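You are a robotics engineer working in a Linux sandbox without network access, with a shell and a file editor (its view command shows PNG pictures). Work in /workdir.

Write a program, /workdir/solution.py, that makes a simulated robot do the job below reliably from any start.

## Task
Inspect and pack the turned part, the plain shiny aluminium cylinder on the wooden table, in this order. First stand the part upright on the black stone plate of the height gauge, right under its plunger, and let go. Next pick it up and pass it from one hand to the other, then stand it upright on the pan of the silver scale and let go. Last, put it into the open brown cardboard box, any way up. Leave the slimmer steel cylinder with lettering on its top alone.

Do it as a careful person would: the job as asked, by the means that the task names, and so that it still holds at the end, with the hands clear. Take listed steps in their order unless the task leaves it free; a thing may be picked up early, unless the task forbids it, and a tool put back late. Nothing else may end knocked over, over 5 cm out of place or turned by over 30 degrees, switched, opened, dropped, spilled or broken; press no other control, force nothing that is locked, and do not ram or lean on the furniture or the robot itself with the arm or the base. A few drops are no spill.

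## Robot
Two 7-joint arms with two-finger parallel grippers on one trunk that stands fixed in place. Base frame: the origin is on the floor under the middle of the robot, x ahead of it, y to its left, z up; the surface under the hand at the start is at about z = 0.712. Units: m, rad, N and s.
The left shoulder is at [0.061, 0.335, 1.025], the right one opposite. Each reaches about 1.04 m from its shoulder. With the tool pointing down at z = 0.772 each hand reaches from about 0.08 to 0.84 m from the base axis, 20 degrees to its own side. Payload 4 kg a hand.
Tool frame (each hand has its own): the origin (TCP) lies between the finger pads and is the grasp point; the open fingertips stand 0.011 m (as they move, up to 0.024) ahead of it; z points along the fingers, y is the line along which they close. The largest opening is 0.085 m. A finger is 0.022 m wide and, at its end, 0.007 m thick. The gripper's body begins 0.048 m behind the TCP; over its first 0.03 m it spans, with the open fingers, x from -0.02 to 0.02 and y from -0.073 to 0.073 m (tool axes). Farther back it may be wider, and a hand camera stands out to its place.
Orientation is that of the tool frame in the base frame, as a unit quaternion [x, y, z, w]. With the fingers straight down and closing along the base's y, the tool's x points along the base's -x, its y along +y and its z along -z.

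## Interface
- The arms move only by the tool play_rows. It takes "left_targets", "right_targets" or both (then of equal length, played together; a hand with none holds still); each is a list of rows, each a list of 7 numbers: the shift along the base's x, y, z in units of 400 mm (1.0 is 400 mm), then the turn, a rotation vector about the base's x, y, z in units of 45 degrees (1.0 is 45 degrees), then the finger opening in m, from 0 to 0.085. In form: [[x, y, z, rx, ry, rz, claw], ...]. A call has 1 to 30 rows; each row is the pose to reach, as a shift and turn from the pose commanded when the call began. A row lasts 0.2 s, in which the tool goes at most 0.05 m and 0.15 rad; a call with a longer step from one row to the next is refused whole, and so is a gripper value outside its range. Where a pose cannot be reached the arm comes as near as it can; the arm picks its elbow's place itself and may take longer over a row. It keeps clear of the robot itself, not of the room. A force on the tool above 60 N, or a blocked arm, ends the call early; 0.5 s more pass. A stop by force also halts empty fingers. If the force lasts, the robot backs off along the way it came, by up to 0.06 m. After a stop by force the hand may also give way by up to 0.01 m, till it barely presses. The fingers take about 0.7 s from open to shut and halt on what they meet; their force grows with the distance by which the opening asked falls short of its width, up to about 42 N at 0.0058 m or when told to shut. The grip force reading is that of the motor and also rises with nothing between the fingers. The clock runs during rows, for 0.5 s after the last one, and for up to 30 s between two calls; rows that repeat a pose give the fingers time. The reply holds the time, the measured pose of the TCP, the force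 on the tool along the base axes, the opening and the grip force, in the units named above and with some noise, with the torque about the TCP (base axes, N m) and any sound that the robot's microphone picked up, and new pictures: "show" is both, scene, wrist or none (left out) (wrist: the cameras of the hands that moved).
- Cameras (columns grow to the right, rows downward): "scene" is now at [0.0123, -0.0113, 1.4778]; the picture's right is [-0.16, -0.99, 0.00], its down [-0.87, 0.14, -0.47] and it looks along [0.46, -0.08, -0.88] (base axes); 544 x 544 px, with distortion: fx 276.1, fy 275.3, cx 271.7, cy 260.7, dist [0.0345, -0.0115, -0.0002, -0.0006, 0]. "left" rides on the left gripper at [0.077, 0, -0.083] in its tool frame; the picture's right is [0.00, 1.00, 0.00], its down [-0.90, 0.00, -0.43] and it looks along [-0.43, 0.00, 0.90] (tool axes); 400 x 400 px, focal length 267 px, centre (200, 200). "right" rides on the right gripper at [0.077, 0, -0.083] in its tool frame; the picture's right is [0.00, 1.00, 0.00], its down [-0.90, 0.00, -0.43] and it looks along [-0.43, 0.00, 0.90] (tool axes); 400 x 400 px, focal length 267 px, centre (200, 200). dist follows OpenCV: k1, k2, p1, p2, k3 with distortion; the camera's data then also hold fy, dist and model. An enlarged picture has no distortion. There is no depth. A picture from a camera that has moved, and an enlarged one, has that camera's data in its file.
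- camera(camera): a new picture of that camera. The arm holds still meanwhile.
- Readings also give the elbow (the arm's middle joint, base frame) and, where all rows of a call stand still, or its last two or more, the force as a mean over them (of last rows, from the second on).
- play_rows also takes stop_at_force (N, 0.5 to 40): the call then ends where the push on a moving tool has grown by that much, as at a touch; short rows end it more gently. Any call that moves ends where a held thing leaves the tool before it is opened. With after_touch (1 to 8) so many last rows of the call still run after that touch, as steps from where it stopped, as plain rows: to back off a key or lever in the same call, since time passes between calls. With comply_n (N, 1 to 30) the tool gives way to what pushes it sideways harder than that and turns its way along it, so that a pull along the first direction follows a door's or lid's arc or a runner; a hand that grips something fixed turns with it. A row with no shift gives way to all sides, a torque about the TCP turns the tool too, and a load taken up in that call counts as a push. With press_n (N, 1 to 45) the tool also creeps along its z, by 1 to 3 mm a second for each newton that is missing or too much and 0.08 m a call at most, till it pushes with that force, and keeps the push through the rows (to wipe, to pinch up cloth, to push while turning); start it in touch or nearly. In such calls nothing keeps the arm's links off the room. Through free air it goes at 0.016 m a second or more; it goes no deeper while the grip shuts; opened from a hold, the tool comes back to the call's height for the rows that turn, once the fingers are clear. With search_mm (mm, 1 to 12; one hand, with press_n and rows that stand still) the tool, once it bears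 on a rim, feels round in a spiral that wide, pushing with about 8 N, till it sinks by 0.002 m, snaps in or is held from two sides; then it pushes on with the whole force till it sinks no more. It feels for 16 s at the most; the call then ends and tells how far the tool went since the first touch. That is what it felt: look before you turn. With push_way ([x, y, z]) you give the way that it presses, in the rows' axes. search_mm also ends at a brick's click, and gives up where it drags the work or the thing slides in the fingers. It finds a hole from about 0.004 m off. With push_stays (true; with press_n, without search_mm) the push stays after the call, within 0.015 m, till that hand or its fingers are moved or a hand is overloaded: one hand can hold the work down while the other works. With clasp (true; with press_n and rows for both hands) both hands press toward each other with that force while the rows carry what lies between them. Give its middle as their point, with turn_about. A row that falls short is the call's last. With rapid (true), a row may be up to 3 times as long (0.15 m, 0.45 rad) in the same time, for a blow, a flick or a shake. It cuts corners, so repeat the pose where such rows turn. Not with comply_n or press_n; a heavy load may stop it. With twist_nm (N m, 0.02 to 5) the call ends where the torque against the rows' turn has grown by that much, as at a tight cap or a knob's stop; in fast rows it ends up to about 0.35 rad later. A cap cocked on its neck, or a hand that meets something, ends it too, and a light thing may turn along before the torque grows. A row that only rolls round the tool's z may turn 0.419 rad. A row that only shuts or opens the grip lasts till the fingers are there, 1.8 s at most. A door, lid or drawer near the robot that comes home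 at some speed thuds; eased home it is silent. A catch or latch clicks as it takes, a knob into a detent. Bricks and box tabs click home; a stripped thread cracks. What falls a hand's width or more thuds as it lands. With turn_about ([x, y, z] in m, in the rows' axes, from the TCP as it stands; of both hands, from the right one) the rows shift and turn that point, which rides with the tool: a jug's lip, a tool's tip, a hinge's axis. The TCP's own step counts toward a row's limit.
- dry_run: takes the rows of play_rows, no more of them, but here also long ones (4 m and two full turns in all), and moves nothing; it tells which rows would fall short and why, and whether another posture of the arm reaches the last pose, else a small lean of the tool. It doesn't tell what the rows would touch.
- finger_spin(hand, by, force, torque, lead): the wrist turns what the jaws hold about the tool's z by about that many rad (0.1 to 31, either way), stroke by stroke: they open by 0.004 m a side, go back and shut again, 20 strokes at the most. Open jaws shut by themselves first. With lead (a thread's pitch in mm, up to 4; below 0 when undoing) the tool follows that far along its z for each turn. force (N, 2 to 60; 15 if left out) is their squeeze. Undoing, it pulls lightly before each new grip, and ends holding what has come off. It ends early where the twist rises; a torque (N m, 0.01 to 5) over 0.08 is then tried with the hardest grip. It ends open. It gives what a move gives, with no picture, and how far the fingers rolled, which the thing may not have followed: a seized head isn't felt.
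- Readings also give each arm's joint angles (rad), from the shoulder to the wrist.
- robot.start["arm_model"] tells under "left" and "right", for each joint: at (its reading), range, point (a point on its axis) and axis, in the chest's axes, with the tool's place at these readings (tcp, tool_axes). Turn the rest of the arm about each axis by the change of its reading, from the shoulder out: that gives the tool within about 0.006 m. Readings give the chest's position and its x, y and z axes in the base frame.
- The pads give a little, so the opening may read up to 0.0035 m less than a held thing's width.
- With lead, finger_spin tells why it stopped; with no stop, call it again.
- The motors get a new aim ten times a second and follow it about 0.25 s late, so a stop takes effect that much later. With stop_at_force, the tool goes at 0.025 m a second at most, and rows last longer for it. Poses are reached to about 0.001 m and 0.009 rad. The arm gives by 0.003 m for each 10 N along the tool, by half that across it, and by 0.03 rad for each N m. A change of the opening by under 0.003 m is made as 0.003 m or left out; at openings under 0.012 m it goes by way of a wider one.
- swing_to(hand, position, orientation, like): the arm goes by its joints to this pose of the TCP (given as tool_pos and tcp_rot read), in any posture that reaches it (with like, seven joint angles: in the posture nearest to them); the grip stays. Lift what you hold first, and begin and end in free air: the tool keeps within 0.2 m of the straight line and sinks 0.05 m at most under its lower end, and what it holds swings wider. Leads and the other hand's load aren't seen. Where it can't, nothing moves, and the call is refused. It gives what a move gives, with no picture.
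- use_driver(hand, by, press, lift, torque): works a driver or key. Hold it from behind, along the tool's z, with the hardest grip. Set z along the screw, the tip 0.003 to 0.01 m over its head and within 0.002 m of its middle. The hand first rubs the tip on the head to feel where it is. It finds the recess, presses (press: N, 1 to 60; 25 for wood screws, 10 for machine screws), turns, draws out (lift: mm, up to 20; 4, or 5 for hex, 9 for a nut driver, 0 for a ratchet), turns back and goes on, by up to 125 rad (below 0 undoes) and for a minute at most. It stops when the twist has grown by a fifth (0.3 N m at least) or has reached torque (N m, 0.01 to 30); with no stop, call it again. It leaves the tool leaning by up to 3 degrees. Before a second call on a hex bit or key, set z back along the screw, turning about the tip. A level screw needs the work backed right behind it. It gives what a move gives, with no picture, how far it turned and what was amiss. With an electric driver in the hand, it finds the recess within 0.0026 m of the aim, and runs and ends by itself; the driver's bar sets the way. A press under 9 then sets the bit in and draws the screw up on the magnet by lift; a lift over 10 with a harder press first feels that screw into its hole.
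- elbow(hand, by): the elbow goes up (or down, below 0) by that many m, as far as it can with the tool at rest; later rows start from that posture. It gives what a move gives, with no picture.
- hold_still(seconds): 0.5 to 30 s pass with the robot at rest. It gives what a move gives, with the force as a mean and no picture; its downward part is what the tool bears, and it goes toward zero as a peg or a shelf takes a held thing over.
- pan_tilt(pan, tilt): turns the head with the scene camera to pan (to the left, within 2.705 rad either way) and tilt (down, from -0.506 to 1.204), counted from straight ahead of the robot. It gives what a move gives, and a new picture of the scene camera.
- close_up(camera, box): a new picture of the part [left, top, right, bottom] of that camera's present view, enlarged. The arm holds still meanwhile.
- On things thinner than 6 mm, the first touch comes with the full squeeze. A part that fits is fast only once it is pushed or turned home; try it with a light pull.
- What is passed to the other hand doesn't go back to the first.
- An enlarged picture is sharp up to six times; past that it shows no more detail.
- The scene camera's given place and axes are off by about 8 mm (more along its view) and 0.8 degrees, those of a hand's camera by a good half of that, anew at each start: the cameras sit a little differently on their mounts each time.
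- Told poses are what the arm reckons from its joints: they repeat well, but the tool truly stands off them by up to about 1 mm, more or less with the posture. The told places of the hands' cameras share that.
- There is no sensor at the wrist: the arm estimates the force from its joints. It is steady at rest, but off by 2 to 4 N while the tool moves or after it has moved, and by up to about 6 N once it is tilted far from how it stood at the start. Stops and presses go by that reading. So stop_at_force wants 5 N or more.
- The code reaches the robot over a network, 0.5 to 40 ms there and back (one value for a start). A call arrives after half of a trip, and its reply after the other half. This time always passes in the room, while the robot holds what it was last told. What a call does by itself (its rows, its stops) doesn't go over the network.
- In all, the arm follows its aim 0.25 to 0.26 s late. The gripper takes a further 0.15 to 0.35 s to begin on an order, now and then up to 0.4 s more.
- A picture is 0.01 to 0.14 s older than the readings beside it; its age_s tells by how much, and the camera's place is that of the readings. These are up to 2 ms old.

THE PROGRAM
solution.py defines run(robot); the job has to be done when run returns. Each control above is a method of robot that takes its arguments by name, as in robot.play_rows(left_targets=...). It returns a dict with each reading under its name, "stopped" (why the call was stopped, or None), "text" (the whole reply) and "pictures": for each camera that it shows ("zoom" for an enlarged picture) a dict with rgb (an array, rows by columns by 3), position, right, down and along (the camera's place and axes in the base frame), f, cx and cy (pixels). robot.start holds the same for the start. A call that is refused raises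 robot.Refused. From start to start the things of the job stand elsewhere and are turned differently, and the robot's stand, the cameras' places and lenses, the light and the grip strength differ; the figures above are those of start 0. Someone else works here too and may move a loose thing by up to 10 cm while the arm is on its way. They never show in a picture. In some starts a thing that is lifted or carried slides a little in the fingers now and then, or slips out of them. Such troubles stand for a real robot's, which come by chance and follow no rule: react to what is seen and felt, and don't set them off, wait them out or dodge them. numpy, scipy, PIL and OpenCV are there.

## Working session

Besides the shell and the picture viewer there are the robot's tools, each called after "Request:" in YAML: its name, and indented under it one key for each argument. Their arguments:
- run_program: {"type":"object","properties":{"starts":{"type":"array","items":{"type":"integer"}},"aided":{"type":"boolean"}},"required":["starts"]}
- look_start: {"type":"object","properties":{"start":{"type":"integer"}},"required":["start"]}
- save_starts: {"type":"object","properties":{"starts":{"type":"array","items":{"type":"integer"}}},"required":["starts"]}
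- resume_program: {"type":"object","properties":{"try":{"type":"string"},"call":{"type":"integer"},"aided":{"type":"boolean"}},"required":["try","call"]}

Start 0 reads:
time: 0.0
left_tool_pos: [0.4428, 0.1242, 1.0959]
left_tcp_rot: [0.0, 1.0, 0.0, 0.0]
left_wrist_force: [0.0, 0.0, 0.0]
left_ft_torque: [0.0, 0.0, 0.0]
left_opening: 0.0853
left_grasp_force: 0.2
left_joint angles: [0.127, 0.339, -0.536, 1.337, 0.171, 1.511, 2.494]
left_elbow: [0.1969, 0.319, 1.423]
right_tool_pos: [0.4916, -0.2314, 1.0692]
right_tcp_rot: [0.001, 1.0, 0.001, 0.001]
right_wrist_force: [0.0, 0.0, 0.0]
right_ft_torque: [0.0, 0.0, 0.0]
right_opening: 0.0853
right_grasp_force: 0.0
right_joint angles: [-0.44, 0.534, -1.129, 1.375, 0.478, 1.524, 2.489]
right_elbow: [0.245, -0.4269, 1.39]
chest position: [-0.0, -0.0, 1.0246]
chest axes: [[1.0, -0.0004, 0.0], [0.0004, 1.0, 0.0], [0.0, 0.0, 1.0]]
head pan, tilt: [-0.162, 1.082]
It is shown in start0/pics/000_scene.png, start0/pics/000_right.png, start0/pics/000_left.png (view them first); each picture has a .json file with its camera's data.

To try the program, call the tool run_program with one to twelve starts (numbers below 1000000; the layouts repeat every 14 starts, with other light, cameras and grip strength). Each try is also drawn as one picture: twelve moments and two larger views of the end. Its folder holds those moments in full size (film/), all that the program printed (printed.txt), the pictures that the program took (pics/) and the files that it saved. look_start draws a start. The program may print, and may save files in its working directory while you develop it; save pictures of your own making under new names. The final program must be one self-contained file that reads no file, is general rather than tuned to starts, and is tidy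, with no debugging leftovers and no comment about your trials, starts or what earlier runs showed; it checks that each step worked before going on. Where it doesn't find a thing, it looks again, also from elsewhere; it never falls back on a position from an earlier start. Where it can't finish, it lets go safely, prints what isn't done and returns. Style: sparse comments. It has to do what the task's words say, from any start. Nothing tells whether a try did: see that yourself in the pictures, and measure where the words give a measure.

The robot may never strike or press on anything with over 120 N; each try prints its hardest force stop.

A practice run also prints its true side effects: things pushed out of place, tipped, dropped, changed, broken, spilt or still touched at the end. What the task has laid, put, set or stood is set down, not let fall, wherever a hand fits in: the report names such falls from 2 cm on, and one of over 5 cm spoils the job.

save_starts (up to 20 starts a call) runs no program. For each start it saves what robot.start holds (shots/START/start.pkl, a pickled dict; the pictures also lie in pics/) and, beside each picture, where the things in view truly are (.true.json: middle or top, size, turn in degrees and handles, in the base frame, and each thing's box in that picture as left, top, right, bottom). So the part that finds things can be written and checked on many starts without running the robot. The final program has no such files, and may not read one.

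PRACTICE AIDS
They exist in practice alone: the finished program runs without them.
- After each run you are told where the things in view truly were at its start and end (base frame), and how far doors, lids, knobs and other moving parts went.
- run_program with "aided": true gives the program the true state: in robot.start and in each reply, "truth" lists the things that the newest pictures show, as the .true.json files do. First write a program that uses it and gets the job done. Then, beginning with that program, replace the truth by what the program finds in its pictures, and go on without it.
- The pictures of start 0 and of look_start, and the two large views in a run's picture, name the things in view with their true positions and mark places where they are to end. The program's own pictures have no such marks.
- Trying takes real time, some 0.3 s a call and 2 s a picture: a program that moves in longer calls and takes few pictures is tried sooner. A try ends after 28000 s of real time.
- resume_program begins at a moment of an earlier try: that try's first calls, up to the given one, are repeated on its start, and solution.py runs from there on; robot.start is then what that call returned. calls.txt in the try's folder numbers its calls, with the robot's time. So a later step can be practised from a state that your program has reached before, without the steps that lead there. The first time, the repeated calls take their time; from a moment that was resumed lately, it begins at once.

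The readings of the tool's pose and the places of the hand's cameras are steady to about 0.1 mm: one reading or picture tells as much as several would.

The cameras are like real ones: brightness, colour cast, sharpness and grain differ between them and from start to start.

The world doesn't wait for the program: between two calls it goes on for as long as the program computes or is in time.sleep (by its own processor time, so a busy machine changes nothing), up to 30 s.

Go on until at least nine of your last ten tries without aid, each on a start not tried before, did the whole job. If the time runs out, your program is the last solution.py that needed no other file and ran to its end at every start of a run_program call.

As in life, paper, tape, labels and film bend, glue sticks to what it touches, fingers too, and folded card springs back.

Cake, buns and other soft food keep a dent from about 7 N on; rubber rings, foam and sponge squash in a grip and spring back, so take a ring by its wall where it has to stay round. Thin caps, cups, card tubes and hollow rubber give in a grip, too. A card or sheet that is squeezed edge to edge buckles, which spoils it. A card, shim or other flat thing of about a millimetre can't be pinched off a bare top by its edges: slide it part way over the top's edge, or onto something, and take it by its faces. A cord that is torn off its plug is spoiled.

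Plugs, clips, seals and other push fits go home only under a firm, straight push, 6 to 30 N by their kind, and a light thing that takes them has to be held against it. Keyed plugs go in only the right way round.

```bash
cd /workdir; ls -laR . | head -50; cat start0/pics/*.json; nproc; python3 -c "import cv2, scipy, numpy, sys; print(cv2.__version__, scipy.__version__, numpy.__version__, sys.version)"
```

```text
.:
total 16
drwxr-xr-x  4 agent agent 4096 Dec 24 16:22 .
drwxr-xr-x 22 root  root  4096 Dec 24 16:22 ..
drwxr-xr-x  2 agent agent 4096 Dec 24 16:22 pics
drwxr-xr-x  3 agent agent 4096 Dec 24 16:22 start0

./pics:
total 8
drwxr-xr-x 2 agent agent 4096 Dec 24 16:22 .
drwxr-xr-x 4 agent agent 4096 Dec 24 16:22 ..

./start0:
total 12
drwxr-xr-x 3 agent agent 4096 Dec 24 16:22 .
drwxr-xr-x 4 agent agent 4096 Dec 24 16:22 ..
drwxr-xr-x 2 agent agent 4096 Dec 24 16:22 pics

./start0/pics:
total 780
drwxr-xr-x 2 agent agent   4096 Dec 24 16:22 .
drwxr-xr-x 3 agent agent   4096 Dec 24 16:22 ..
-rw-r--r-- 1 agent agent    193 Jan  1  1970 000_left.json
-rw-r--r-- 1 agent agent 223855 Jan  1  1970 000_left.png
-rw-r--r-- 1 agent agent    196 Jan  1  1970 000_right.json
-rw-r--r-- 1 agent agent 199048 Jan  1  1970 000_right.png
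-rw-r--r-- 1 agent agent    279 Jan  1  1970 000_scene.json
-rw-r--r-- 1 agent agent 350370 Jan  1  1970 000_scene.png
{"position": [0.3667, 0.1227, 1.1789], "right": [0.0008, 1.0, 0.0007], "down": [0.9025, -0.001, 0.4308], "along": [0.4308, 0.0002, -0.9025], "f": 266.7, "cx": 200.0, "cy": 200.0, "age_s": 0.11}{"position": [0.4152, -0.2308, 1.1512], "right": [0.0018, 1.0, 0.0027], "down": [0.9017, -0.0028, 0.4323], "along": [0.4323, 0.0015, -0.9017], "f": 266.7, "cx": 200.0, "cy": 200.0, "age_s": 0.116}{"position": [0.0123, -0.0113, 1.4778], "right": [-0.1628, -0.9867, 0.0], "down": [-0.8712, 0.1437, -0.4695], "along": [0.4632, -0.0764, -0.883], "f": 276.1, "cx": 271.7, "cy": 260.7, "fy": 275.3, "dist": [0.0345, -0.0115, -0.0002, -0.0006, 0], "model": "radial", "age_s": 0.136}2
4.12.0 1.16.1 2.3.5 3.13.15 (main, Aug  5 2026, 12:25:43) [GCC 15.3.0]
```

View /workdir/start0/pics/000_scene.png

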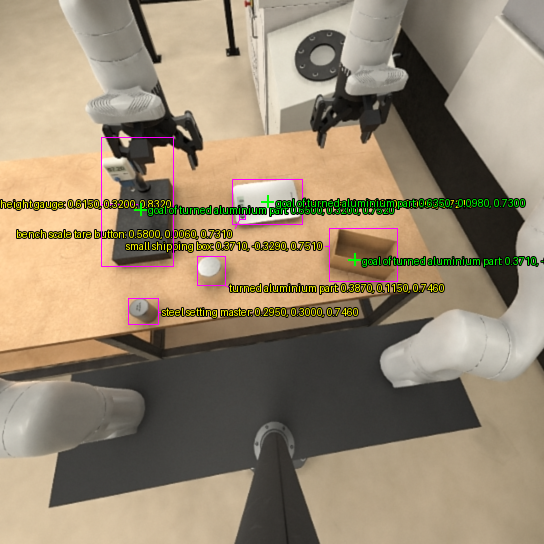

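View /workdir/start0/pics/000_left.png

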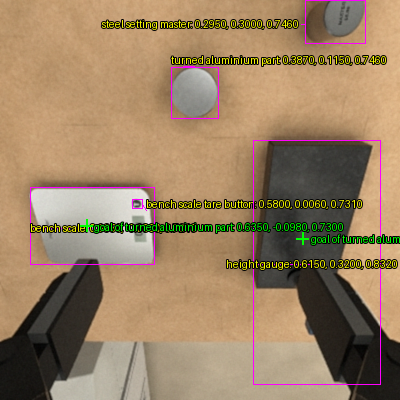

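View /workdir/start0/pics/000_right.png

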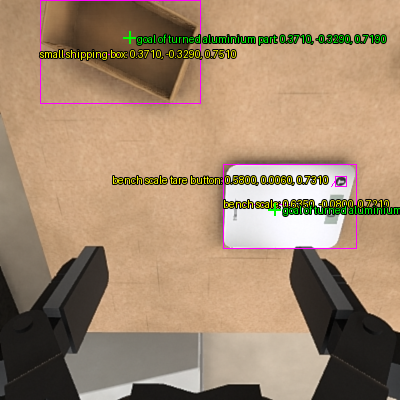

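Request:
save_starts:
  starts: [0,1,2,3,4,5,6,7,8,9,10,11,12,13,14,15,16,17,18,19]

```text
shots/0: start.pkl, pics/000_scene.true.json, pics/000_right.true.json, pics/000_left.true.json
shots/1: start.pkl, pics/000_scene.true.json, pics/000_right.true.json, pics/000_left.true.json
shots/2: start.pkl, pics/000_scene.true.json, pics/000_right.true.json, pics/000_left.true.json
shots/3: start.pkl, pics/000_scene.true.json, pics/000_right.true.json, pics/000_left.true.json
shots/4: start.pkl, pics/000_scene.true.json, pics/000_right.true.json, pics/000_left.true.json
shots/5: start.pkl, pics/000_scene.true.json, pics/000_right.true.json, pics/000_left.true.json
shots/6: start.pkl, pics/000_scene.true.json, pics/000_right.true.json, pics/000_left.true.json
shots/7: start.pkl, pics/000_scene.true.json, pics/000_right.true.json, pics/000_left.true.json
shots/8: start.pkl, pics/000_scene.true.json, pics/000_right.true.json, pics/000_left.true.json
shots/9: start.pkl, pics/000_scene.true.json, pics/000_right.true.json, pics/000_left.true.json
shots/10: start.pkl, pics/000_scene.true.json, pics/000_right.true.json, pics/000_left.true.json
shots/11: start.pkl, pics/000_scene.true.json, pics/000_right.true.json, pics/000_left.true.json
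shots/12: start.pkl, pics/000_scene.true.json, pics/000_right.true.json, pics/000_left.true.json
shots/13: start.pkl, pics/000_scene.true.json, pics/000_right.true.json, pics/000_left.true.json
shots/14: start.pkl, pics/000_scene.true.json, pics/000_right.true.json, pics/000_left.true.json
shots/15: start.pkl, pics/000_scene.true.json, pics/000_right.true.json, pics/000_left.true.json
shots/16: start.pkl, pics/000_scene.true.json, pics/000_right.true.json, pics/000_left.true.json
shots/17: start.pkl, pics/000_scene.true.json, pics/000_right.true.json, pics/000_left.true.json
shots/18: start.pkl, pics/000_scene.true.json, pics/000_right.true.json, pics/000_left.true.json
shots/19: start.pkl, pics/000_scene.true.json, pics/000_right.true.json, pics/000_left.true.json
```

Request:
look_start:
  start: 1

```text
time: 0.0
left_tool_pos: [0.451, 0.0891, 1.0331]
left_tcp_rot: [0.0, 1.0, 0.0, 0.0]
left_wrist_force: [0.0, 0.0, 0.0]
left_ft_torque: [0.0, 0.0, 0.0]
left_opening: 0.0852
left_grasp_force: 0.1
left_joint angles: [0.222, 0.421, -0.501, 1.421, 0.202, 1.351, 2.412]
left_elbow: [0.2269, 0.2988, 1.4098]
right_tool_pos: [0.4566, -0.2953, 1.0498]
right_tcp_rot: [0.002, 1.0, 0.001, 0.0]
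right_wrist_force: [0.0, 0.0, 0.0]
right_ft_torque: [0.0, 0.0, 0.0]
right_opening: 0.0852
right_grasp_force: 0.0
right_joint angles: [-0.777, 0.634, -1.494, 1.564, 0.63, 1.532, 2.41]
right_elbow: [0.2259, -0.509, 1.3679]
chest position: [-0.0002, -0.0, 1.0248]
chest axes: [[1.0, -0.0004, 0.0], [0.0004, 1.0, 0.0], [0.0, 0.0, 1.0]]
head pan, tilt: [-0.094, 1.122]
pictures: runs/002_start1/pics/000_scene.png, runs/002_start1/pics/000_right.png, runs/002_start1/pics/000_left.png
```

```bash
cd /workdir; ls shots/0 shots/0/pics; cat shots/0/pics/000_scene.true.json; echo; cat shots/0/pics/000_left.true.json; python3 -c "
import pickle
d=pickle.load(open('shots/0/start.pkl','rb'))
for k,v in d.items():
    if k=='pictures':
        for c,p in v.items(): print(c,{a:(b if a!='rgb' else b.shape) for a,b in p.items()})
    else: print(k,repr(v))
"
```

```text
shots/0:
pics
start.pkl

shots/0/pics:
000_left.json
000_left.png
000_left.true.json
000_right.json
000_right.png
000_right.true.json
000_scene.json
000_scene.png
000_scene.true.json
{"time_s": 0.0, "things": [{"name": "turned aluminium part", "centre": [0.387, 0.115, 0.746], "size": [0.065, 0.065, 0.068], "yaw": 160.0, "tilt": 0, "foot_top_z": [0.712, 0.78], "box": [197, 256, 225, 285]}, {"name": "measuring spot", "top": [0.65, 0.32, 0.752], "size": [0.072, 0.072], "yaw": 180.0}, {"name": "bench scale pan", "top": [0.635, -0.098, 0.73], "size": [0.146, 0.14], "yaw": 180.0}, {"name": "small shipping box", "centre": [0.371, -0.329, 0.751], "size": [0.168, 0.094, 0.078], "yaw": -114.0, "tilt": 0, "foot_top_z": [0.712, 0.79], "box": [329, 228, 397, 281]}, {"name": "bench scale", "centre": [0.635, -0.08, 0.721], "size": [0.17, 0.22, 0.018], "yaw": 180.0, "tilt": 0, "foot_top_z": [0.712, 0.73], "box": [232, 179, 302, 224]}, {"name":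 "bench scale tare button", "centre": [0.58, 0.006, 0.731], "handles": [[0.58, 0.006, 0.733]], "moves": "slides", "axis": [0.0, 0.0, -1.0], "now": -0.0, "shut_open": [0.0, 0.002], "box": [239, 214, 245, 219]}, {"name": "steel setting master", "centre": [0.295, 0.3, 0.746], "size": [0.05, 0.05, 0.068], "yaw": 180.0, "tilt": 0, "foot_top_z": [0.712, 0.78], "box": [128, 298, 158, 324]}, {"name": "height gauge", "centre": [0.615, 0.32, 0.832], "size": [0.3, 0.16, 0.24], "yaw": 180.0, "tilt": 0, "foot_top_z": [0.712, 0.952], "box": [101, 137, 173, 266]}]}
{"time_s": 0.0, "things": [{"name": "turned aluminium part", "centre": [0.387, 0.115, 0.746], "size": [0.065, 0.065, 0.068], "yaw": 160.0, "tilt": 0, "foot_top_z": [0.712, 0.78], "box": [171, 67, 218, 118]}, {"name": "measuring spot", "top": [0.65, 0.32, 0.752], "size": [0.072, 0.072], "yaw": 180.0}, {"name": "bench scale pan", "top": [0.635, -0.098, 0.73], "size": [0.146, 0.14], "yaw": 180.0}, {"name": "small shipping box", "centre": [0.371, -0.329, 0.751], "size": [0.168, 0.094, 0.078], "yaw": -114.0, "tilt": 0, "foot_top_z": [0.712, 0.79]}, {"name": "bench scale", "centre": [0.635, -0.08, 0.721], "size": [0.17, 0.22, 0.018], "yaw": 180.0, "tilt": 0, "foot_top_z": [0.712, 0.73], "box": [30, 187, 154, 264]}, {"name": "bench scale tare button", "centre": [0.58, 0.006, 0.731], "handles": [[0.58, 0.006, 0.733]], "moves": "slides", "axis": [0.0, 0.0, -1.0], "now": -0.0, "shut_open": [0.0, 0.002], "box": [132, 199, 142, 208]}, {"name": "steel setting master", "centre": [0.295, 0.3, 0.746], "size": [0.05, 0.05, 0.068], "yaw": 180.0, "tilt": 0, "foot_top_z": [0.712, 0.78], "box": [305, 0, 365, 43]}, {"name": "height gauge", "centre": [0.615, 0.32, 0.832], "size": [0.3, 0.16, 0.24], "yaw": 180.0, "tilt": 0, "foot_top_z": [0.712, 0.952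], "box": [253, 140, 380, 384]}]}stopped None
text 'time: 0.0\nleft_tool_pos: [0.4428, 0.1242, 1.0959]\nleft_tcp_rot: [0.0, 1.0, 0.0, 0.0]\nleft_wrist_force: [0.0, 0.0, 0.0]\nleft_ft_torque: [0.0, 0.0, 0.0]\nleft_opening: 0.0853\nleft_grasp_force: 0.2\nleft_joint angles: [0.127, 0.339, -0.536, 1.337, 0.171, 1.511, 2.494]\nleft_elbow: [0.1969, 0.319, 1.423]\nright_tool_pos: [0.4916, -0.2314, 1.0692]\nright_tcp_rot: [0.001, 1.0, 0.001, 0.001]\nright_wrist_force: [0.0, 0.0, 0.0]\nright_ft_torque: [0.0, 0.0, 0.0]\nright_opening: 0.0853\nright_grasp_force: 0.0\nright_joint angles: [-0.44, 0.534, -1.129, 1.375, 0.478, 1.524, 2.489]\nright_elbow: [0.245, -0.4269, 1.39]\nchest position: [-0.0, -0.0, 1.0246]\nchest axes: [[1.0, -0.0004, 0.0], [0.0004, 1.0, 0.0], [0.0, 0.0, 1.0]]\nhead pan, tilt: [-0.162, 1.082]'
time 0.0
left_tool_pos [0.4428, 0.1242, 1.0959]
left_tcp_rot [0.0, 1.0, 0.0, 0.0]
left_wrist_force [0.0, 0.0, 0.0]
left_ft_torque [0.0, 0.0, 0.0]
left_opening 0.0853
left_grasp_force 0.2
left_joint angles [0.127, 0.339, -0.536, 1.337, 0.171, 1.511, 2.494]
left_elbow [0.1969, 0.319, 1.423]
right_tool_pos [0.4916, -0.2314, 1.0692]
right_tcp_rot [0.001, 1.0, 0.001, 0.001]
right_wrist_force [0.0, 0.0, 0.0]
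right_ft_torque [0.0, 0.0, 0.0]
right_opening 0.0853
right_grasp_force 0.0
right_joint angles [-0.44, 0.534, -1.129, 1.375, 0.478, 1.524, 2.489]
right_elbow [0.245, -0.4269, 1.39]
chest position [-0.0, -0.0, 1.0246]
chest axes [[1.0, -0.0004, 0.0], [0.0004, 1.0, 0.0], [0.0, 0.0, 1.0]]
head pan, tilt [-0.162, 1.082]
scene {'position': array([ 0.0123, -0.0113,  1.4778]), 'right': array([-0.1628, -0.9867,  0.    ]), 'down': array([-0.8712,  0.1437, -0.4695]), 'along': array([ 0.4632, -0.0764, -0.883 ]), 'f': 276.1, 'cx': 271.7, 'cy': 260.7, 'fy': 275.3, 'dist': array([ 0.0345, -0.0115, -0.0002, -0.0006,  0.    ]), 'model': 'radial', 'age_s': 0.136, 'rgb': (544, 544, 3)}
right {'position': array([ 0.4152, -0.2308,  1.1512]), 'right': array([0.0018, 1.    , 0.0027]), 'down': array([ 0.9017, -0.0028,  0.4323]), 'along': array([ 0.4323,  0.0015, -0.9017]), 'f': 266.7, 'cx': 200.0, 'cy': 200.0, 'age_s': 0.116, 'rgb': (400, 400, 3)}
left {'position': array([0.3667, 0.1227, 1.1789]), 'right': array([8.e-04, 1.e+00, 7.e-04]), 'down': array([ 0.9025, -0.001 ,  0.4308]), 'along': array([ 4.308e-01,  2.000e-04, -9.025e-01]), 'f': 266.7, 'cx': 200.0, 'cy': 200.0, 'age_s': 0.11, 'rgb': (400, 400, 3)}
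arm_model {'left': {'at': [0.12741, 0.33894, -0.53529, 1.3364, 0.17069, 1.51198, 2.4939], 'range': [[-3.05433, 3.05433], [-2.19911, 2.19911], [-3.05433, 3.05433], [0.03491, 2.53073], [-3.05433, 3.05433], [-2.04204, 2.04204], [-3.05433, 3.05433]], 'point': [[0.06, 0.33, -0.1284], [0.0607, 0.3353, 0.0], [0.1309, 0.3328, 0.1984], [0.1965, 0.3188, 0.3979], [0.3587, 0.1883, 0.3867], [0.4429, 0.1244, 0.3804], [0.4428, 0.1242, 0.213]], 'axis': [[0.0, 0.0, -1.0], [0.1271, 0.9919, 0.0], [0.3297, -0.0422, 0.9431], [0.5864, 0.7921, -0.1695], [0.7962, -0.6021, -0.059], [0.6032, 0.7976, 0.0], [-0.0002, 0.0001, -1.0]], 'slides': [False, False, False, False, False, False, False], 'tcp': [0.4428, 0.1242, 0.0709], 'tool_axes': [[-1.0, -0.0002, 0.0002], [-0.0002, 1.0, 0.0001], [-0.0002, 0.0001, -1.0]]}, 'right': {'at': [-0.43982, 0.5339, -1.12923, 1.37462, 0.47822, 1.52297, 2.48832], 'range': [[-3.05433, 3.05433], [-2.19911, 2.19911], [-3.05433, 3.05433], [0.03491, 2.53073], [-3.05433, 3.05433], [-2.04204, 2.04204], [-3.05433, 3.05433]], 'point': [[0.06, -0.33, -0.1284], [0.0577, -0.3349, 0.0], [0.1519, -0.3862, 0.1811], [0.2454, -0.4272, 0.3652], [0.4075, -0.2962, 0.3586], [0.4915, -0.2318, 0.3538], [0.4916, -0.2314, 0.1863]], 'axis': [[0.0, 0.0, 1.0], [0.4257, 0.9049, 0.0], [-0.4604, 0.2166, -0.8609], [-0.5223, 0.718, 0.46], [-0.7937, -0.6066, 0.0455], [-0.6072, 0.7946, 0.0003], [-0.0016, -0.0016, 1.0]], 'slides': [False, False, False, False, False, False, False], 'tcp': [0.4919, -0.2312, 0.0443], 'tool_axes': [[-1.0, 0.0007, -0.0016], [0.0007, 1.0, 0.0016], [0.0016, 0.0016, -1.0]]}}
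```

```bash
cd /workdir; mkdir -p tmp; python3 -c "
import cv2,numpy as np
for g in range(4):
    ims=[cv2.imread(f'shots/{i}/pics/000_scene.png') for i in range(g*4,g*4+4)]
    for i,im in enumerate(ims): cv2.putText(im,str(g*4+i),(5,25),0,0.9,(0,0,255),2)
    cv2.imwrite(f'tmp/m{g}.png',np.vstack([np.hstack(ims[:2]),np.hstack(ims[2:])]))
"
```

```text
(no output)
```

View /workdir/tmp/m0.png

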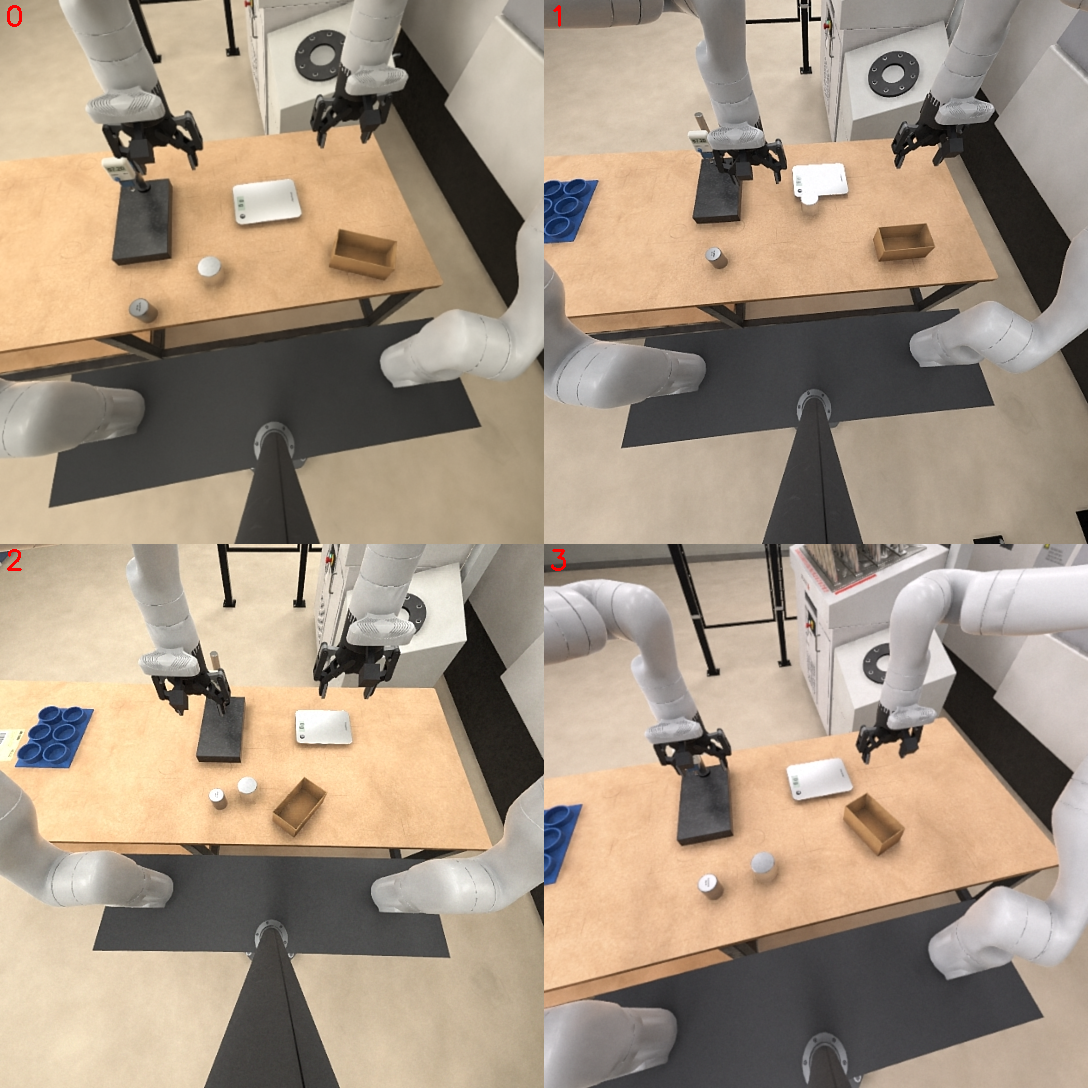

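View /workdir/tmp/m1.png

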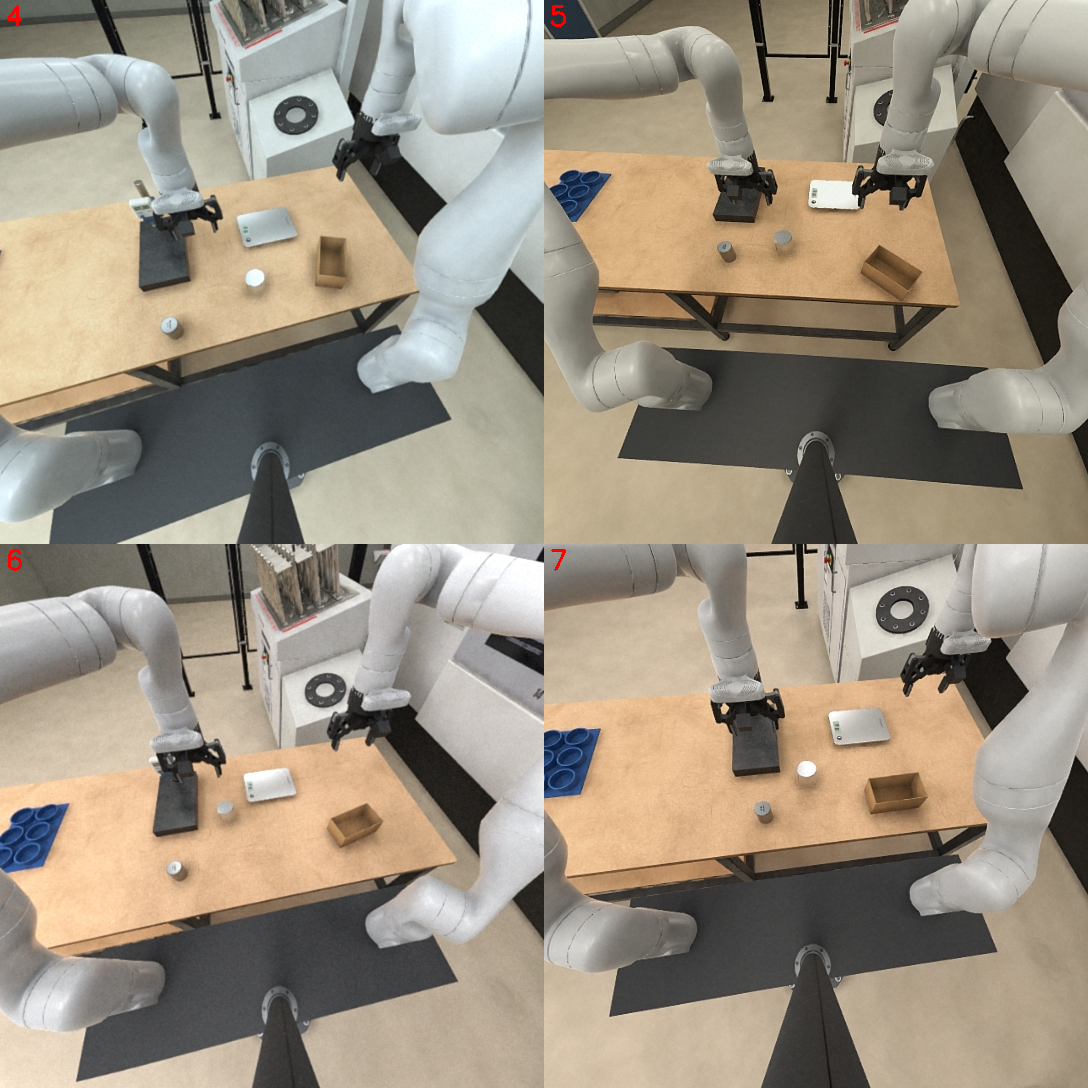

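View /workdir/tmp/m2.png

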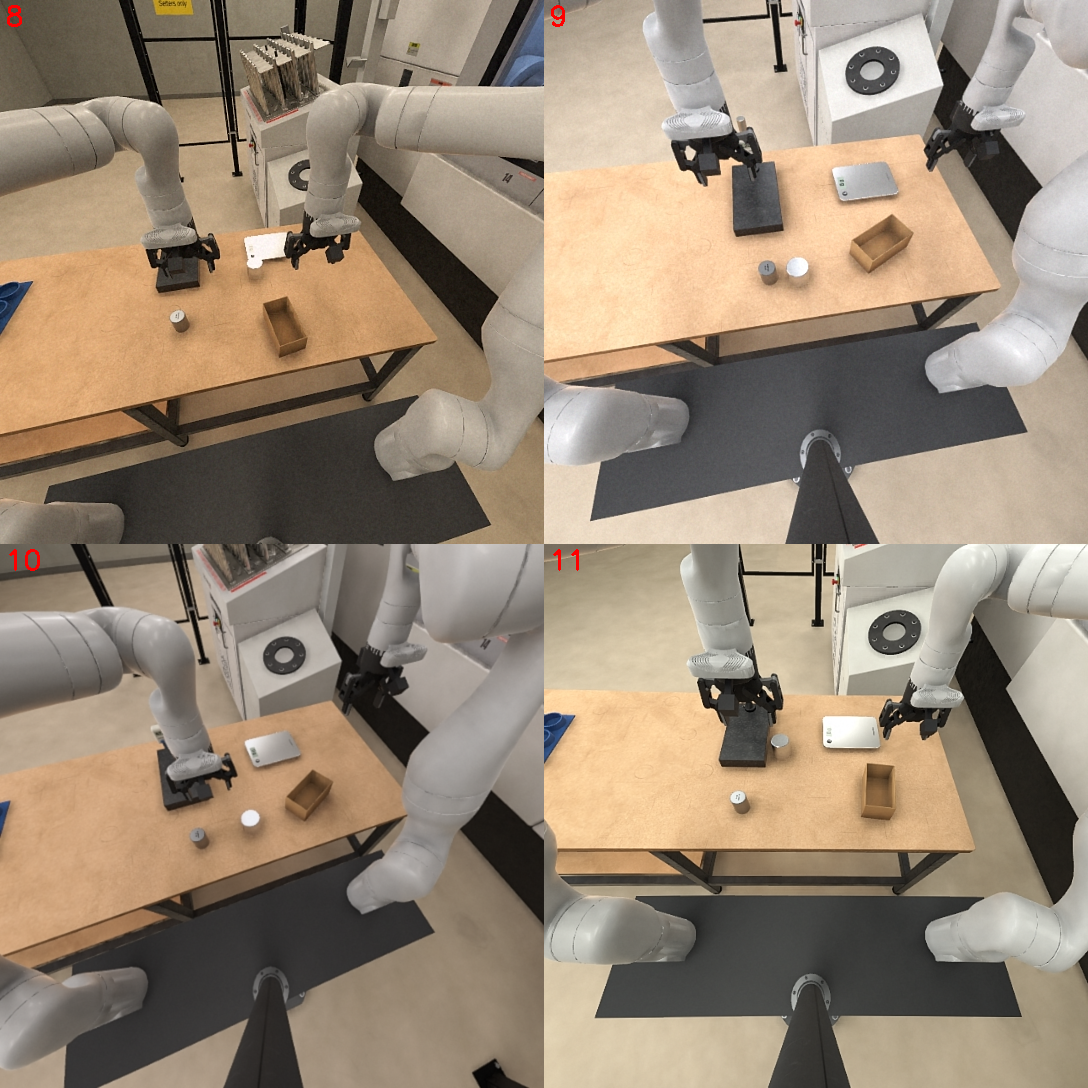

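View /workdir/tmp/m3.png

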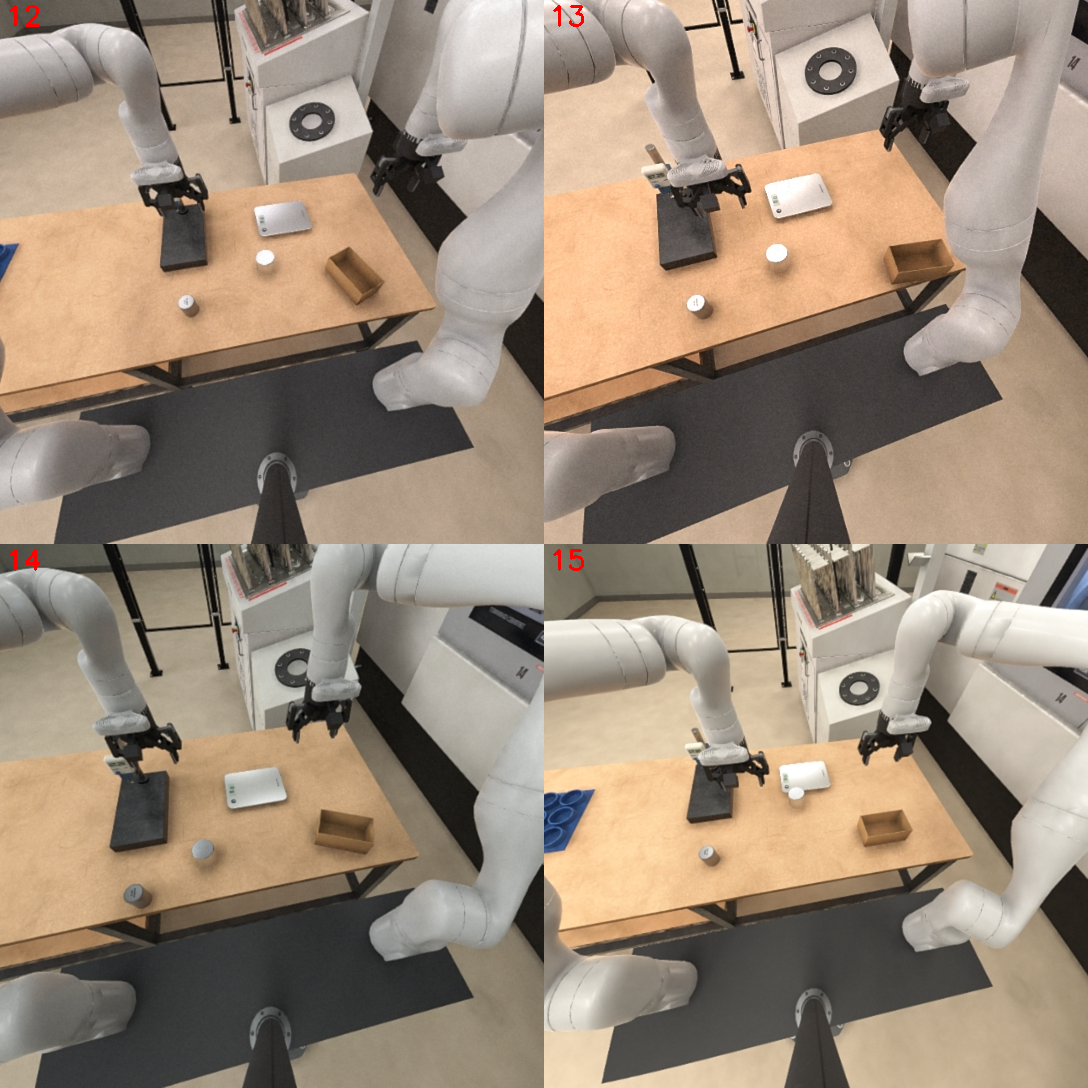

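```bash
cd /workdir; python3 -c "
import json,pickle
for i in range(20):
    t=json.load(open(f'shots/{i}/pics/000_scene.true.json'))['things']
    d=pickle.load(open(f'shots/{i}/start.pkl','rb'))
    print('---',i,d['left_tool_pos'],d['right_tool_pos'],d['head pan, tilt'],d['chest position'])
    for x in t:
        if 'tare' in x['name']: continue
        print('  ',x['name'][:14].ljust(14),x.get('centre',x.get('top')),x.get('size'),x.get('yaw'))
"
```

```text
--- 0 [0.4428, 0.1242, 1.0959] [0.4916, -0.2314, 1.0692] [-0.162, 1.082] [-0.0, -0.0, 1.0246]
   turned alumini [0.387, 0.115, 0.746] [0.065, 0.065, 0.068] 160.0
   measuring spot [0.65, 0.32, 0.752] [0.072, 0.072] 180.0
   bench scale pa [0.635, -0.098, 0.73] [0.146, 0.14] 180.0
   small shipping [0.371, -0.329, 0.751] [0.168, 0.094, 0.078] -114.0
   bench scale    [0.635, -0.08, 0.721] [0.17, 0.22, 0.018] 180.0
   steel setting  [0.295, 0.3, 0.746] [0.05, 0.05, 0.068] 180.0
   height gauge   [0.615, 0.32, 0.832] [0.3, 0.16, 0.24] 180.0
--- 1 [0.451, 0.0891, 1.0331] [0.4566, -0.2953, 1.0498] [-0.094, 1.122] [-0.0002, -0.0, 1.0248]
   turned alumini [0.603, -0.043, 0.746] [0.065, 0.065, 0.068] -99.0
   measuring spot [0.755, 0.305, 0.752] [0.072, 0.072] 180.0
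   bench scale pa [0.74, -0.113, 0.73] [0.146, 0.14] 180.0
   small shipping [0.402, -0.347, 0.751] [0.168, 0.094, 0.078] -90.0
   steel setting  [0.4, 0.285, 0.746] [0.05, 0.05, 0.068] 180.0
--- 2 [0.4272, 0.17, 1.0616] [0.4356, -0.1466, 1.1086] [0.014, 1.138] [0.0001, -0.0001, 1.0248]
   turned alumini [0.389, 0.088, 0.746] [0.065, 0.065, 0.068] 89.0
   measuring spot [0.705, 0.206, 0.752] [0.072, 0.072] 180.0
   bench scale pa [0.69, -0.212, 0.73] [0.146, 0.14] 180.0
   small shipping [0.325, -0.085, 0.751] [0.168, 0.094, 0.078] 141.0
   zero button    [0.692, 0.218, 0.89] None None
   steel setting  [0.35, 0.186, 0.746] [0.05, 0.05, 0.068] 180.0
   gauge plunger  [0.71, 0.206, 0.831] None None
   height gauge   [0.67, 0.206, 0.832] [0.3, 0.16, 0.24] 180.0
--- 3 [0.5221, 0.1512, 1.0199] [0.4689, -0.2759, 1.0147] [-0.23, 0.925] [0.0, 0.0001, 1.0248]
   turned alumini [0.375, 0.069, 0.746] [0.065, 0.065, 0.068] 5.0
   measuring spot [0.705, 0.236, 0.752] [0.072, 0.072] 180.0
   bench scale pa [0.69, -0.182, 0.73] [0.146, 0.14] 180.0
   small shipping [0.442, -0.278, 0.751] [0.168, 0.094, 0.078] -157.0
   zero button    [0.692, 0.248, 0.89] None None
   gauge plunger  [0.71, 0.236, 0.831] None None
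   height gauge   [0.67, 0.236, 0.832] [0.3, 0.16, 0.24] 180.0
   steel setting  [0.35, 0.216, 0.746] [0.05, 0.05, 0.068] 180.0
   bench scale    [0.69, -0.164, 0.721] [0.17, 0.22, 0.018] 180.0
--- 4 [0.4566, 0.0543, 1.0094] [0.4715, -0.3711, 1.086] [-0.267, 0.977] [0.0001, -0.0, 1.0249]
   turned alumini [0.418, -0.076, 0.746] [0.065, 0.065, 0.068] 132.0
   measuring spot [0.685, 0.22, 0.752] [0.072, 0.072] -180.0
   bench scale pa [0.67, -0.198, 0.73] [0.146, 0.14] 180.0
   small shipping [0.425, -0.354, 0.751] [0.168, 0.094, 0.078] -23.0
   steel setting  [0.33, 0.2, 0.746] [0.05, 0.05, 0.068] 180.0
   height gauge   [0.65, 0.22, 0.832] [0.3, 0.16, 0.24] -180.0
   bench scale    [0.67, -0.18, 0.721] [0.17, 0.22, 0.018] 180.0
--- 5 [0.5027, 0.2071, 1.0072] [0.4429, -0.1247, 1.0715] [0.051, 1.009] [-0.0, -0.0, 1.0248]
   turned alumini [0.555, 0.156, 0.746] [0.065, 0.065, 0.068] 138.0
   measuring spot [0.855, 0.374, 0.752] [0.072, 0.072] 180.0
   bench scale pa [0.84, -0.044, 0.73] [0.146, 0.14] 180.0
   small shipping [0.446, -0.223, 0.751] [0.168, 0.094, 0.078] -128.0
   steel setting  [0.5, 0.354, 0.746] [0.05, 0.05, 0.068] 180.0
   gauge plunger  [0.86, 0.374, 0.831] None None
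   height gauge   [0.82, 0.374, 0.832] [0.3, 0.16, 0.24] 180.0
--- 6 [0.4485, 0.1027, 1.082] [0.4526, -0.3009, 1.1081] [-0.192, 0.942] [0.0002, -0.0, 1.0248]
   turned alumini [0.562, 0.087, 0.746] [0.065, 0.065, 0.068] -179.0
   measuring spot [0.705, 0.288, 0.752] [0.072, 0.072] 180.0
   bench scale pa [0.69, -0.13, 0.73] [0.146, 0.14] 180.0
   small shipping [0.398, -0.386, 0.751] [0.168, 0.094, 0.078] -76.0
   steel setting  [0.35, 0.268, 0.746] [0.05, 0.05, 0.068] 180.0
   height gauge   [0.67, 0.288, 0.832] [0.3, 0.16, 0.24] 180.0
--- 7 [0.4549, 0.0706, 1.0264] [0.5323, -0.3664, 1.0267] [-0.134, 1.108] [0.0, 0.0001, 1.0248]
   turned alumini [0.497, -0.051, 0.746] [0.065, 0.065, 0.068] -179.0
   measuring spot [0.724, 0.12, 0.752] [0.072, 0.072] 180.0
   bench scale pa [0.709, -0.298, 0.73] [0.146, 0.14] 180.0
   small shipping [0.383, -0.327, 0.751] [0.168, 0.094, 0.078] 91.0
   steel setting  [0.369, 0.1, 0.746] [0.05, 0.05, 0.068] 180.0
   zero button    [0.711, 0.132, 0.89] None None
   gauge plunger  [0.729, 0.12, 0.831] None None
   bench scale    [0.709, -0.28, 0.721] [0.17, 0.22, 0.018] 180.0
   height gauge   [0.689, 0.12, 0.832] [0.3, 0.16, 0.24] 180.0
--- 8 [0.452, 0.0867, 1.07] [0.4116, -0.206, 1.0801] [-0.195, 0.789] [0.0002, -0.0002, 1.0249]
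   turned alumini [0.726, -0.092, 0.746] [0.065, 0.065, 0.068] -146.0
   measuring spot [0.887, 0.22, 0.752] [0.072, 0.072] 180.0
   bench scale pa [0.872, -0.198, 0.73] [0.146, 0.14] 180.0
   small shipping [0.441, -0.146, 0.751] [0.168, 0.094, 0.078] -172.0
   steel setting  [0.532, 0.2, 0.746] [0.05, 0.05, 0.068] 180.0
--- 9 [0.4483, 0.104, 1.0809] [0.4819, -0.4006, 1.0126] [-0.173, 1.063] [-0.0002, 0.0001, 1.0249]
   turned alumini [0.389, -0.009, 0.746] [0.065, 0.065, 0.068] 121.0
   measuring spot [0.755, 0.098, 0.752] [0.072, 0.072] -180.0
   bench scale pa [0.74, -0.32, 0.73] [0.146, 0.14] 180.0
   small shipping [0.445, -0.276, 0.751] [0.168, 0.094, 0.078] -63.0
   steel setting  [0.4, 0.078, 0.746] [0.05, 0.05, 0.068] 180.0
   zero button    [0.742, 0.11, 0.89] None None
   gauge plunger  [0.76, 0.098, 0.831] None None
   bench scale    [0.74, -0.302, 0.721] [0.17, 0.22, 0.018] 180.0
   height gauge   [0.72, 0.098, 0.832] [0.3, 0.16, 0.24] -180.0
--- 10 [0.3762, 0.0045, 1.0179] [0.4514, -0.4348, 1.0891] [-0.342, 1.018] [-0.0, -0.0001, 1.0248]
   turned alumini [0.401, -0.086, 0.746] [0.065, 0.065, 0.068] 76.0
   measuring spot [0.755, 0.115, 0.752] [0.072, 0.072] -180.0
   bench scale pa [0.74, -0.303, 0.73] [0.146, 0.14] 180.0
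   small shipping [0.438, -0.324, 0.751] [0.168, 0.094, 0.078] -59.0
   steel setting  [0.4, 0.095, 0.746] [0.05, 0.05, 0.068] 180.0
   gauge plunger  [0.76, 0.115, 0.831] None None
--- 11 [0.4407, 0.1312, 1.0981] [0.4933, -0.2281, 1.0081] [0.002, 1.047] [0.0, 0.0, 1.025]
   turned alumini [0.691, 0.118, 0.746] [0.065, 0.065, 0.068] 179.0
   measuring spot [0.805, 0.252, 0.752] [0.072, 0.072] 180.0
   bench scale pa [0.79, -0.166, 0.73] [0.146, 0.14] 180.0
   small shipping [0.495, -0.216, 0.751] [0.168, 0.094, 0.078] 173.0
   steel setting  [0.45, 0.232, 0.746] [0.05, 0.05, 0.068] 180.0
   bench scale    [0.79, -0.148, 0.721] [0.17, 0.22, 0.018] 180.0
   zero button    [0.792, 0.264, 0.89] None None
--- 12 [0.5279, 0.1275, 1.0315] [0.4694, -0.4121, 1.0562] [-0.185, 0.97] [0.0, 0.0, 1.0247]
   turned alumini [0.518, -0.075, 0.746] [0.065, 0.065, 0.068] -73.0
   measuring spot [0.755, 0.214, 0.752] [0.072, 0.072] 180.0
   bench scale pa [0.74, -0.204, 0.73] [0.146, 0.14] 180.0
   small shipping [0.404, -0.358, 0.751] [0.168, 0.094, 0.078] -160.0
   zero button    [0.742, 0.226, 0.89] None None
   gauge plunger  [0.76, 0.214, 0.831] None None
   steel setting  [0.4, 0.194, 0.746] [0.05, 0.05, 0.068] 180.0
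   height gauge   [0.72, 0.214, 0.832] [0.3, 0.16, 0.24] 180.0
--- 13 [0.4571, 0.0504, 1.0104] [0.4976, -0.4118, 1.0411] [-0.309, 1.054] [-0.0, -0.0001, 1.0248]
   turned alumini [0.45, -0.044, 0.746] [0.065, 0.065, 0.068] -140.0
   measuring spot [0.717, 0.22, 0.752] [0.072, 0.072] 180.0
   bench scale pa [0.702, -0.198, 0.73] [0.146, 0.14] 180.0
   small shipping [0.307, -0.445, 0.751] [0.168, 0.094, 0.078] 81.0
   steel setting  [0.362, 0.2, 0.746] [0.05, 0.05, 0.068] 180.0
   height gauge   [0.682, 0.22, 0.832] [0.3, 0.16, 0.24] 180.0
   bench scale    [0.702, -0.18, 0.721] [0.17, 0.22, 0.018] 180.0
--- 14 [0.5169, 0.1677, 1.026] [0.4948, -0.226, 1.0584] [-0.206, 0.97] [-0.0001, 0.0001, 1.0247]
   turned alumini [0.387, 0.115, 0.746] [0.065, 0.065, 0.068] 160.0
   measuring spot [0.65, 0.32, 0.752] [0.072, 0.072] 180.0
   bench scale pa [0.635, -0.098, 0.73] [0.146, 0.14] 180.0
   small shipping [0.371, -0.329, 0.751] [0.168, 0.094, 0.078] -114.0
   zero button    [0.637, 0.332, 0.89] None None
   height gauge   [0.615, 0.32, 0.832] [0.3, 0.16, 0.24] 180.0
   steel setting  [0.295, 0.3, 0.746] [0.05, 0.05, 0.068] 180.0
   bench scale    [0.635, -0.08, 0.721] [0.17, 0.22, 0.018] 180.0
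--- 15 [0.4489, 0.1027, 1.0378] [0.4636, -0.2841, 1.0527] [-0.187, 0.937] [0.0001, 0.0, 1.0248]
   turned alumini [0.603, -0.043, 0.746] [0.065, 0.065, 0.068] -99.0
   bench scale pa [0.74, -0.113, 0.73] [0.146, 0.14] 180.0
   small shipping [0.402, -0.347, 0.751] [0.168, 0.094, 0.078] -90.0
   steel setting  [0.4, 0.285, 0.746] [0.05, 0.05, 0.068] 180.0
   height gauge   [0.72, 0.305, 0.832] [0.3, 0.16, 0.24] 180.0
--- 16 [0.4069, 0.2142, 1.0884] [0.4869, -0.242, 1.0341] [-0.202, 1.108] [0.0001, 0.0, 1.0248]
   turned alumini [0.389, 0.088, 0.746] [0.065, 0.065, 0.068] 89.0
   measuring spot [0.705, 0.206, 0.752] [0.072, 0.072] 180.0
   bench scale pa [0.69, -0.212, 0.73] [0.146, 0.14] 180.0
   small shipping [0.325, -0.085, 0.751] [0.168, 0.094, 0.078] 141.0
   zero button    [0.692, 0.218, 0.89] None None
   steel setting  [0.35, 0.186, 0.746] [0.05, 0.05, 0.068] 180.0
   bench scale    [0.69, -0.194, 0.721] [0.17, 0.22, 0.018] 180.0
   gauge plunger  [0.71, 0.206, 0.831] None None
   height gauge   [0.67, 0.206, 0.832] [0.3, 0.16, 0.24] 180.0
--- 17 [0.4307, 0.1615, 1.0687] [0.465, -0.2811, 1.0277] [-0.089, 1.077] [0.0, -0.0001, 1.0248]
   turned alumini [0.375, 0.069, 0.746] [0.065, 0.065, 0.068] 5.0
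   measuring spot [0.705, 0.236, 0.752] [0.072, 0.072] 180.0
   bench scale pa [0.69, -0.182, 0.73] [0.146, 0.14] 180.0
   small shipping [0.442, -0.278, 0.751] [0.168, 0.094, 0.078] -157.0
   zero button    [0.692, 0.248, 0.89] None None
   steel setting  [0.35, 0.216, 0.746] [0.05, 0.05, 0.068] 180.0
   gauge plunger  [0.71, 0.236, 0.831] None None
   bench scale    [0.69, -0.164, 0.721] [0.17, 0.22, 0.018] 180.0
   height gauge   [0.67, 0.236, 0.832] [0.3, 0.16, 0.24] 180.0
--- 18 [0.4575, 0.0537, 1.0162] [0.4447, -0.4012, 1.0363] [-0.222, 1.026] [-0.0, -0.0, 1.0247]
   turned alumini [0.418, -0.076, 0.746] [0.065, 0.065, 0.068] 132.0
   measuring spot [0.685, 0.22, 0.752] [0.072, 0.072] 180.0
   bench scale pa [0.67, -0.198, 0.73] [0.146, 0.14] 180.0
   small shipping [0.425, -0.354, 0.751] [0.168, 0.094, 0.078] -23.0
   steel setting  [0.33, 0.2, 0.746] [0.05, 0.05, 0.068] 180.0
   height gauge   [0.65, 0.22, 0.832] [0.3, 0.16, 0.24] 180.0
   bench scale    [0.67, -0.18, 0.721] [0.17, 0.22, 0.018] 180.0
--- 19 [0.4799, 0.2547, 1.0765] [0.4295, -0.1642, 1.0958] [-0.131, 0.888] [-0.0, 0.0001, 1.0248]
   turned alumini [0.555, 0.156, 0.746] [0.065, 0.065, 0.068] 138.0
   measuring spot [0.855, 0.374, 0.752] [0.072, 0.072] 180.0
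   bench scale pa [0.84, -0.044, 0.73] [0.146, 0.14] 180.0
   small shipping [0.446, -0.223, 0.751] [0.168, 0.094, 0.078] -128.0
   steel setting  [0.5, 0.354, 0.746] [0.05, 0.05, 0.068] 180.0
   zero button    [0.842, 0.386, 0.89] None None
```

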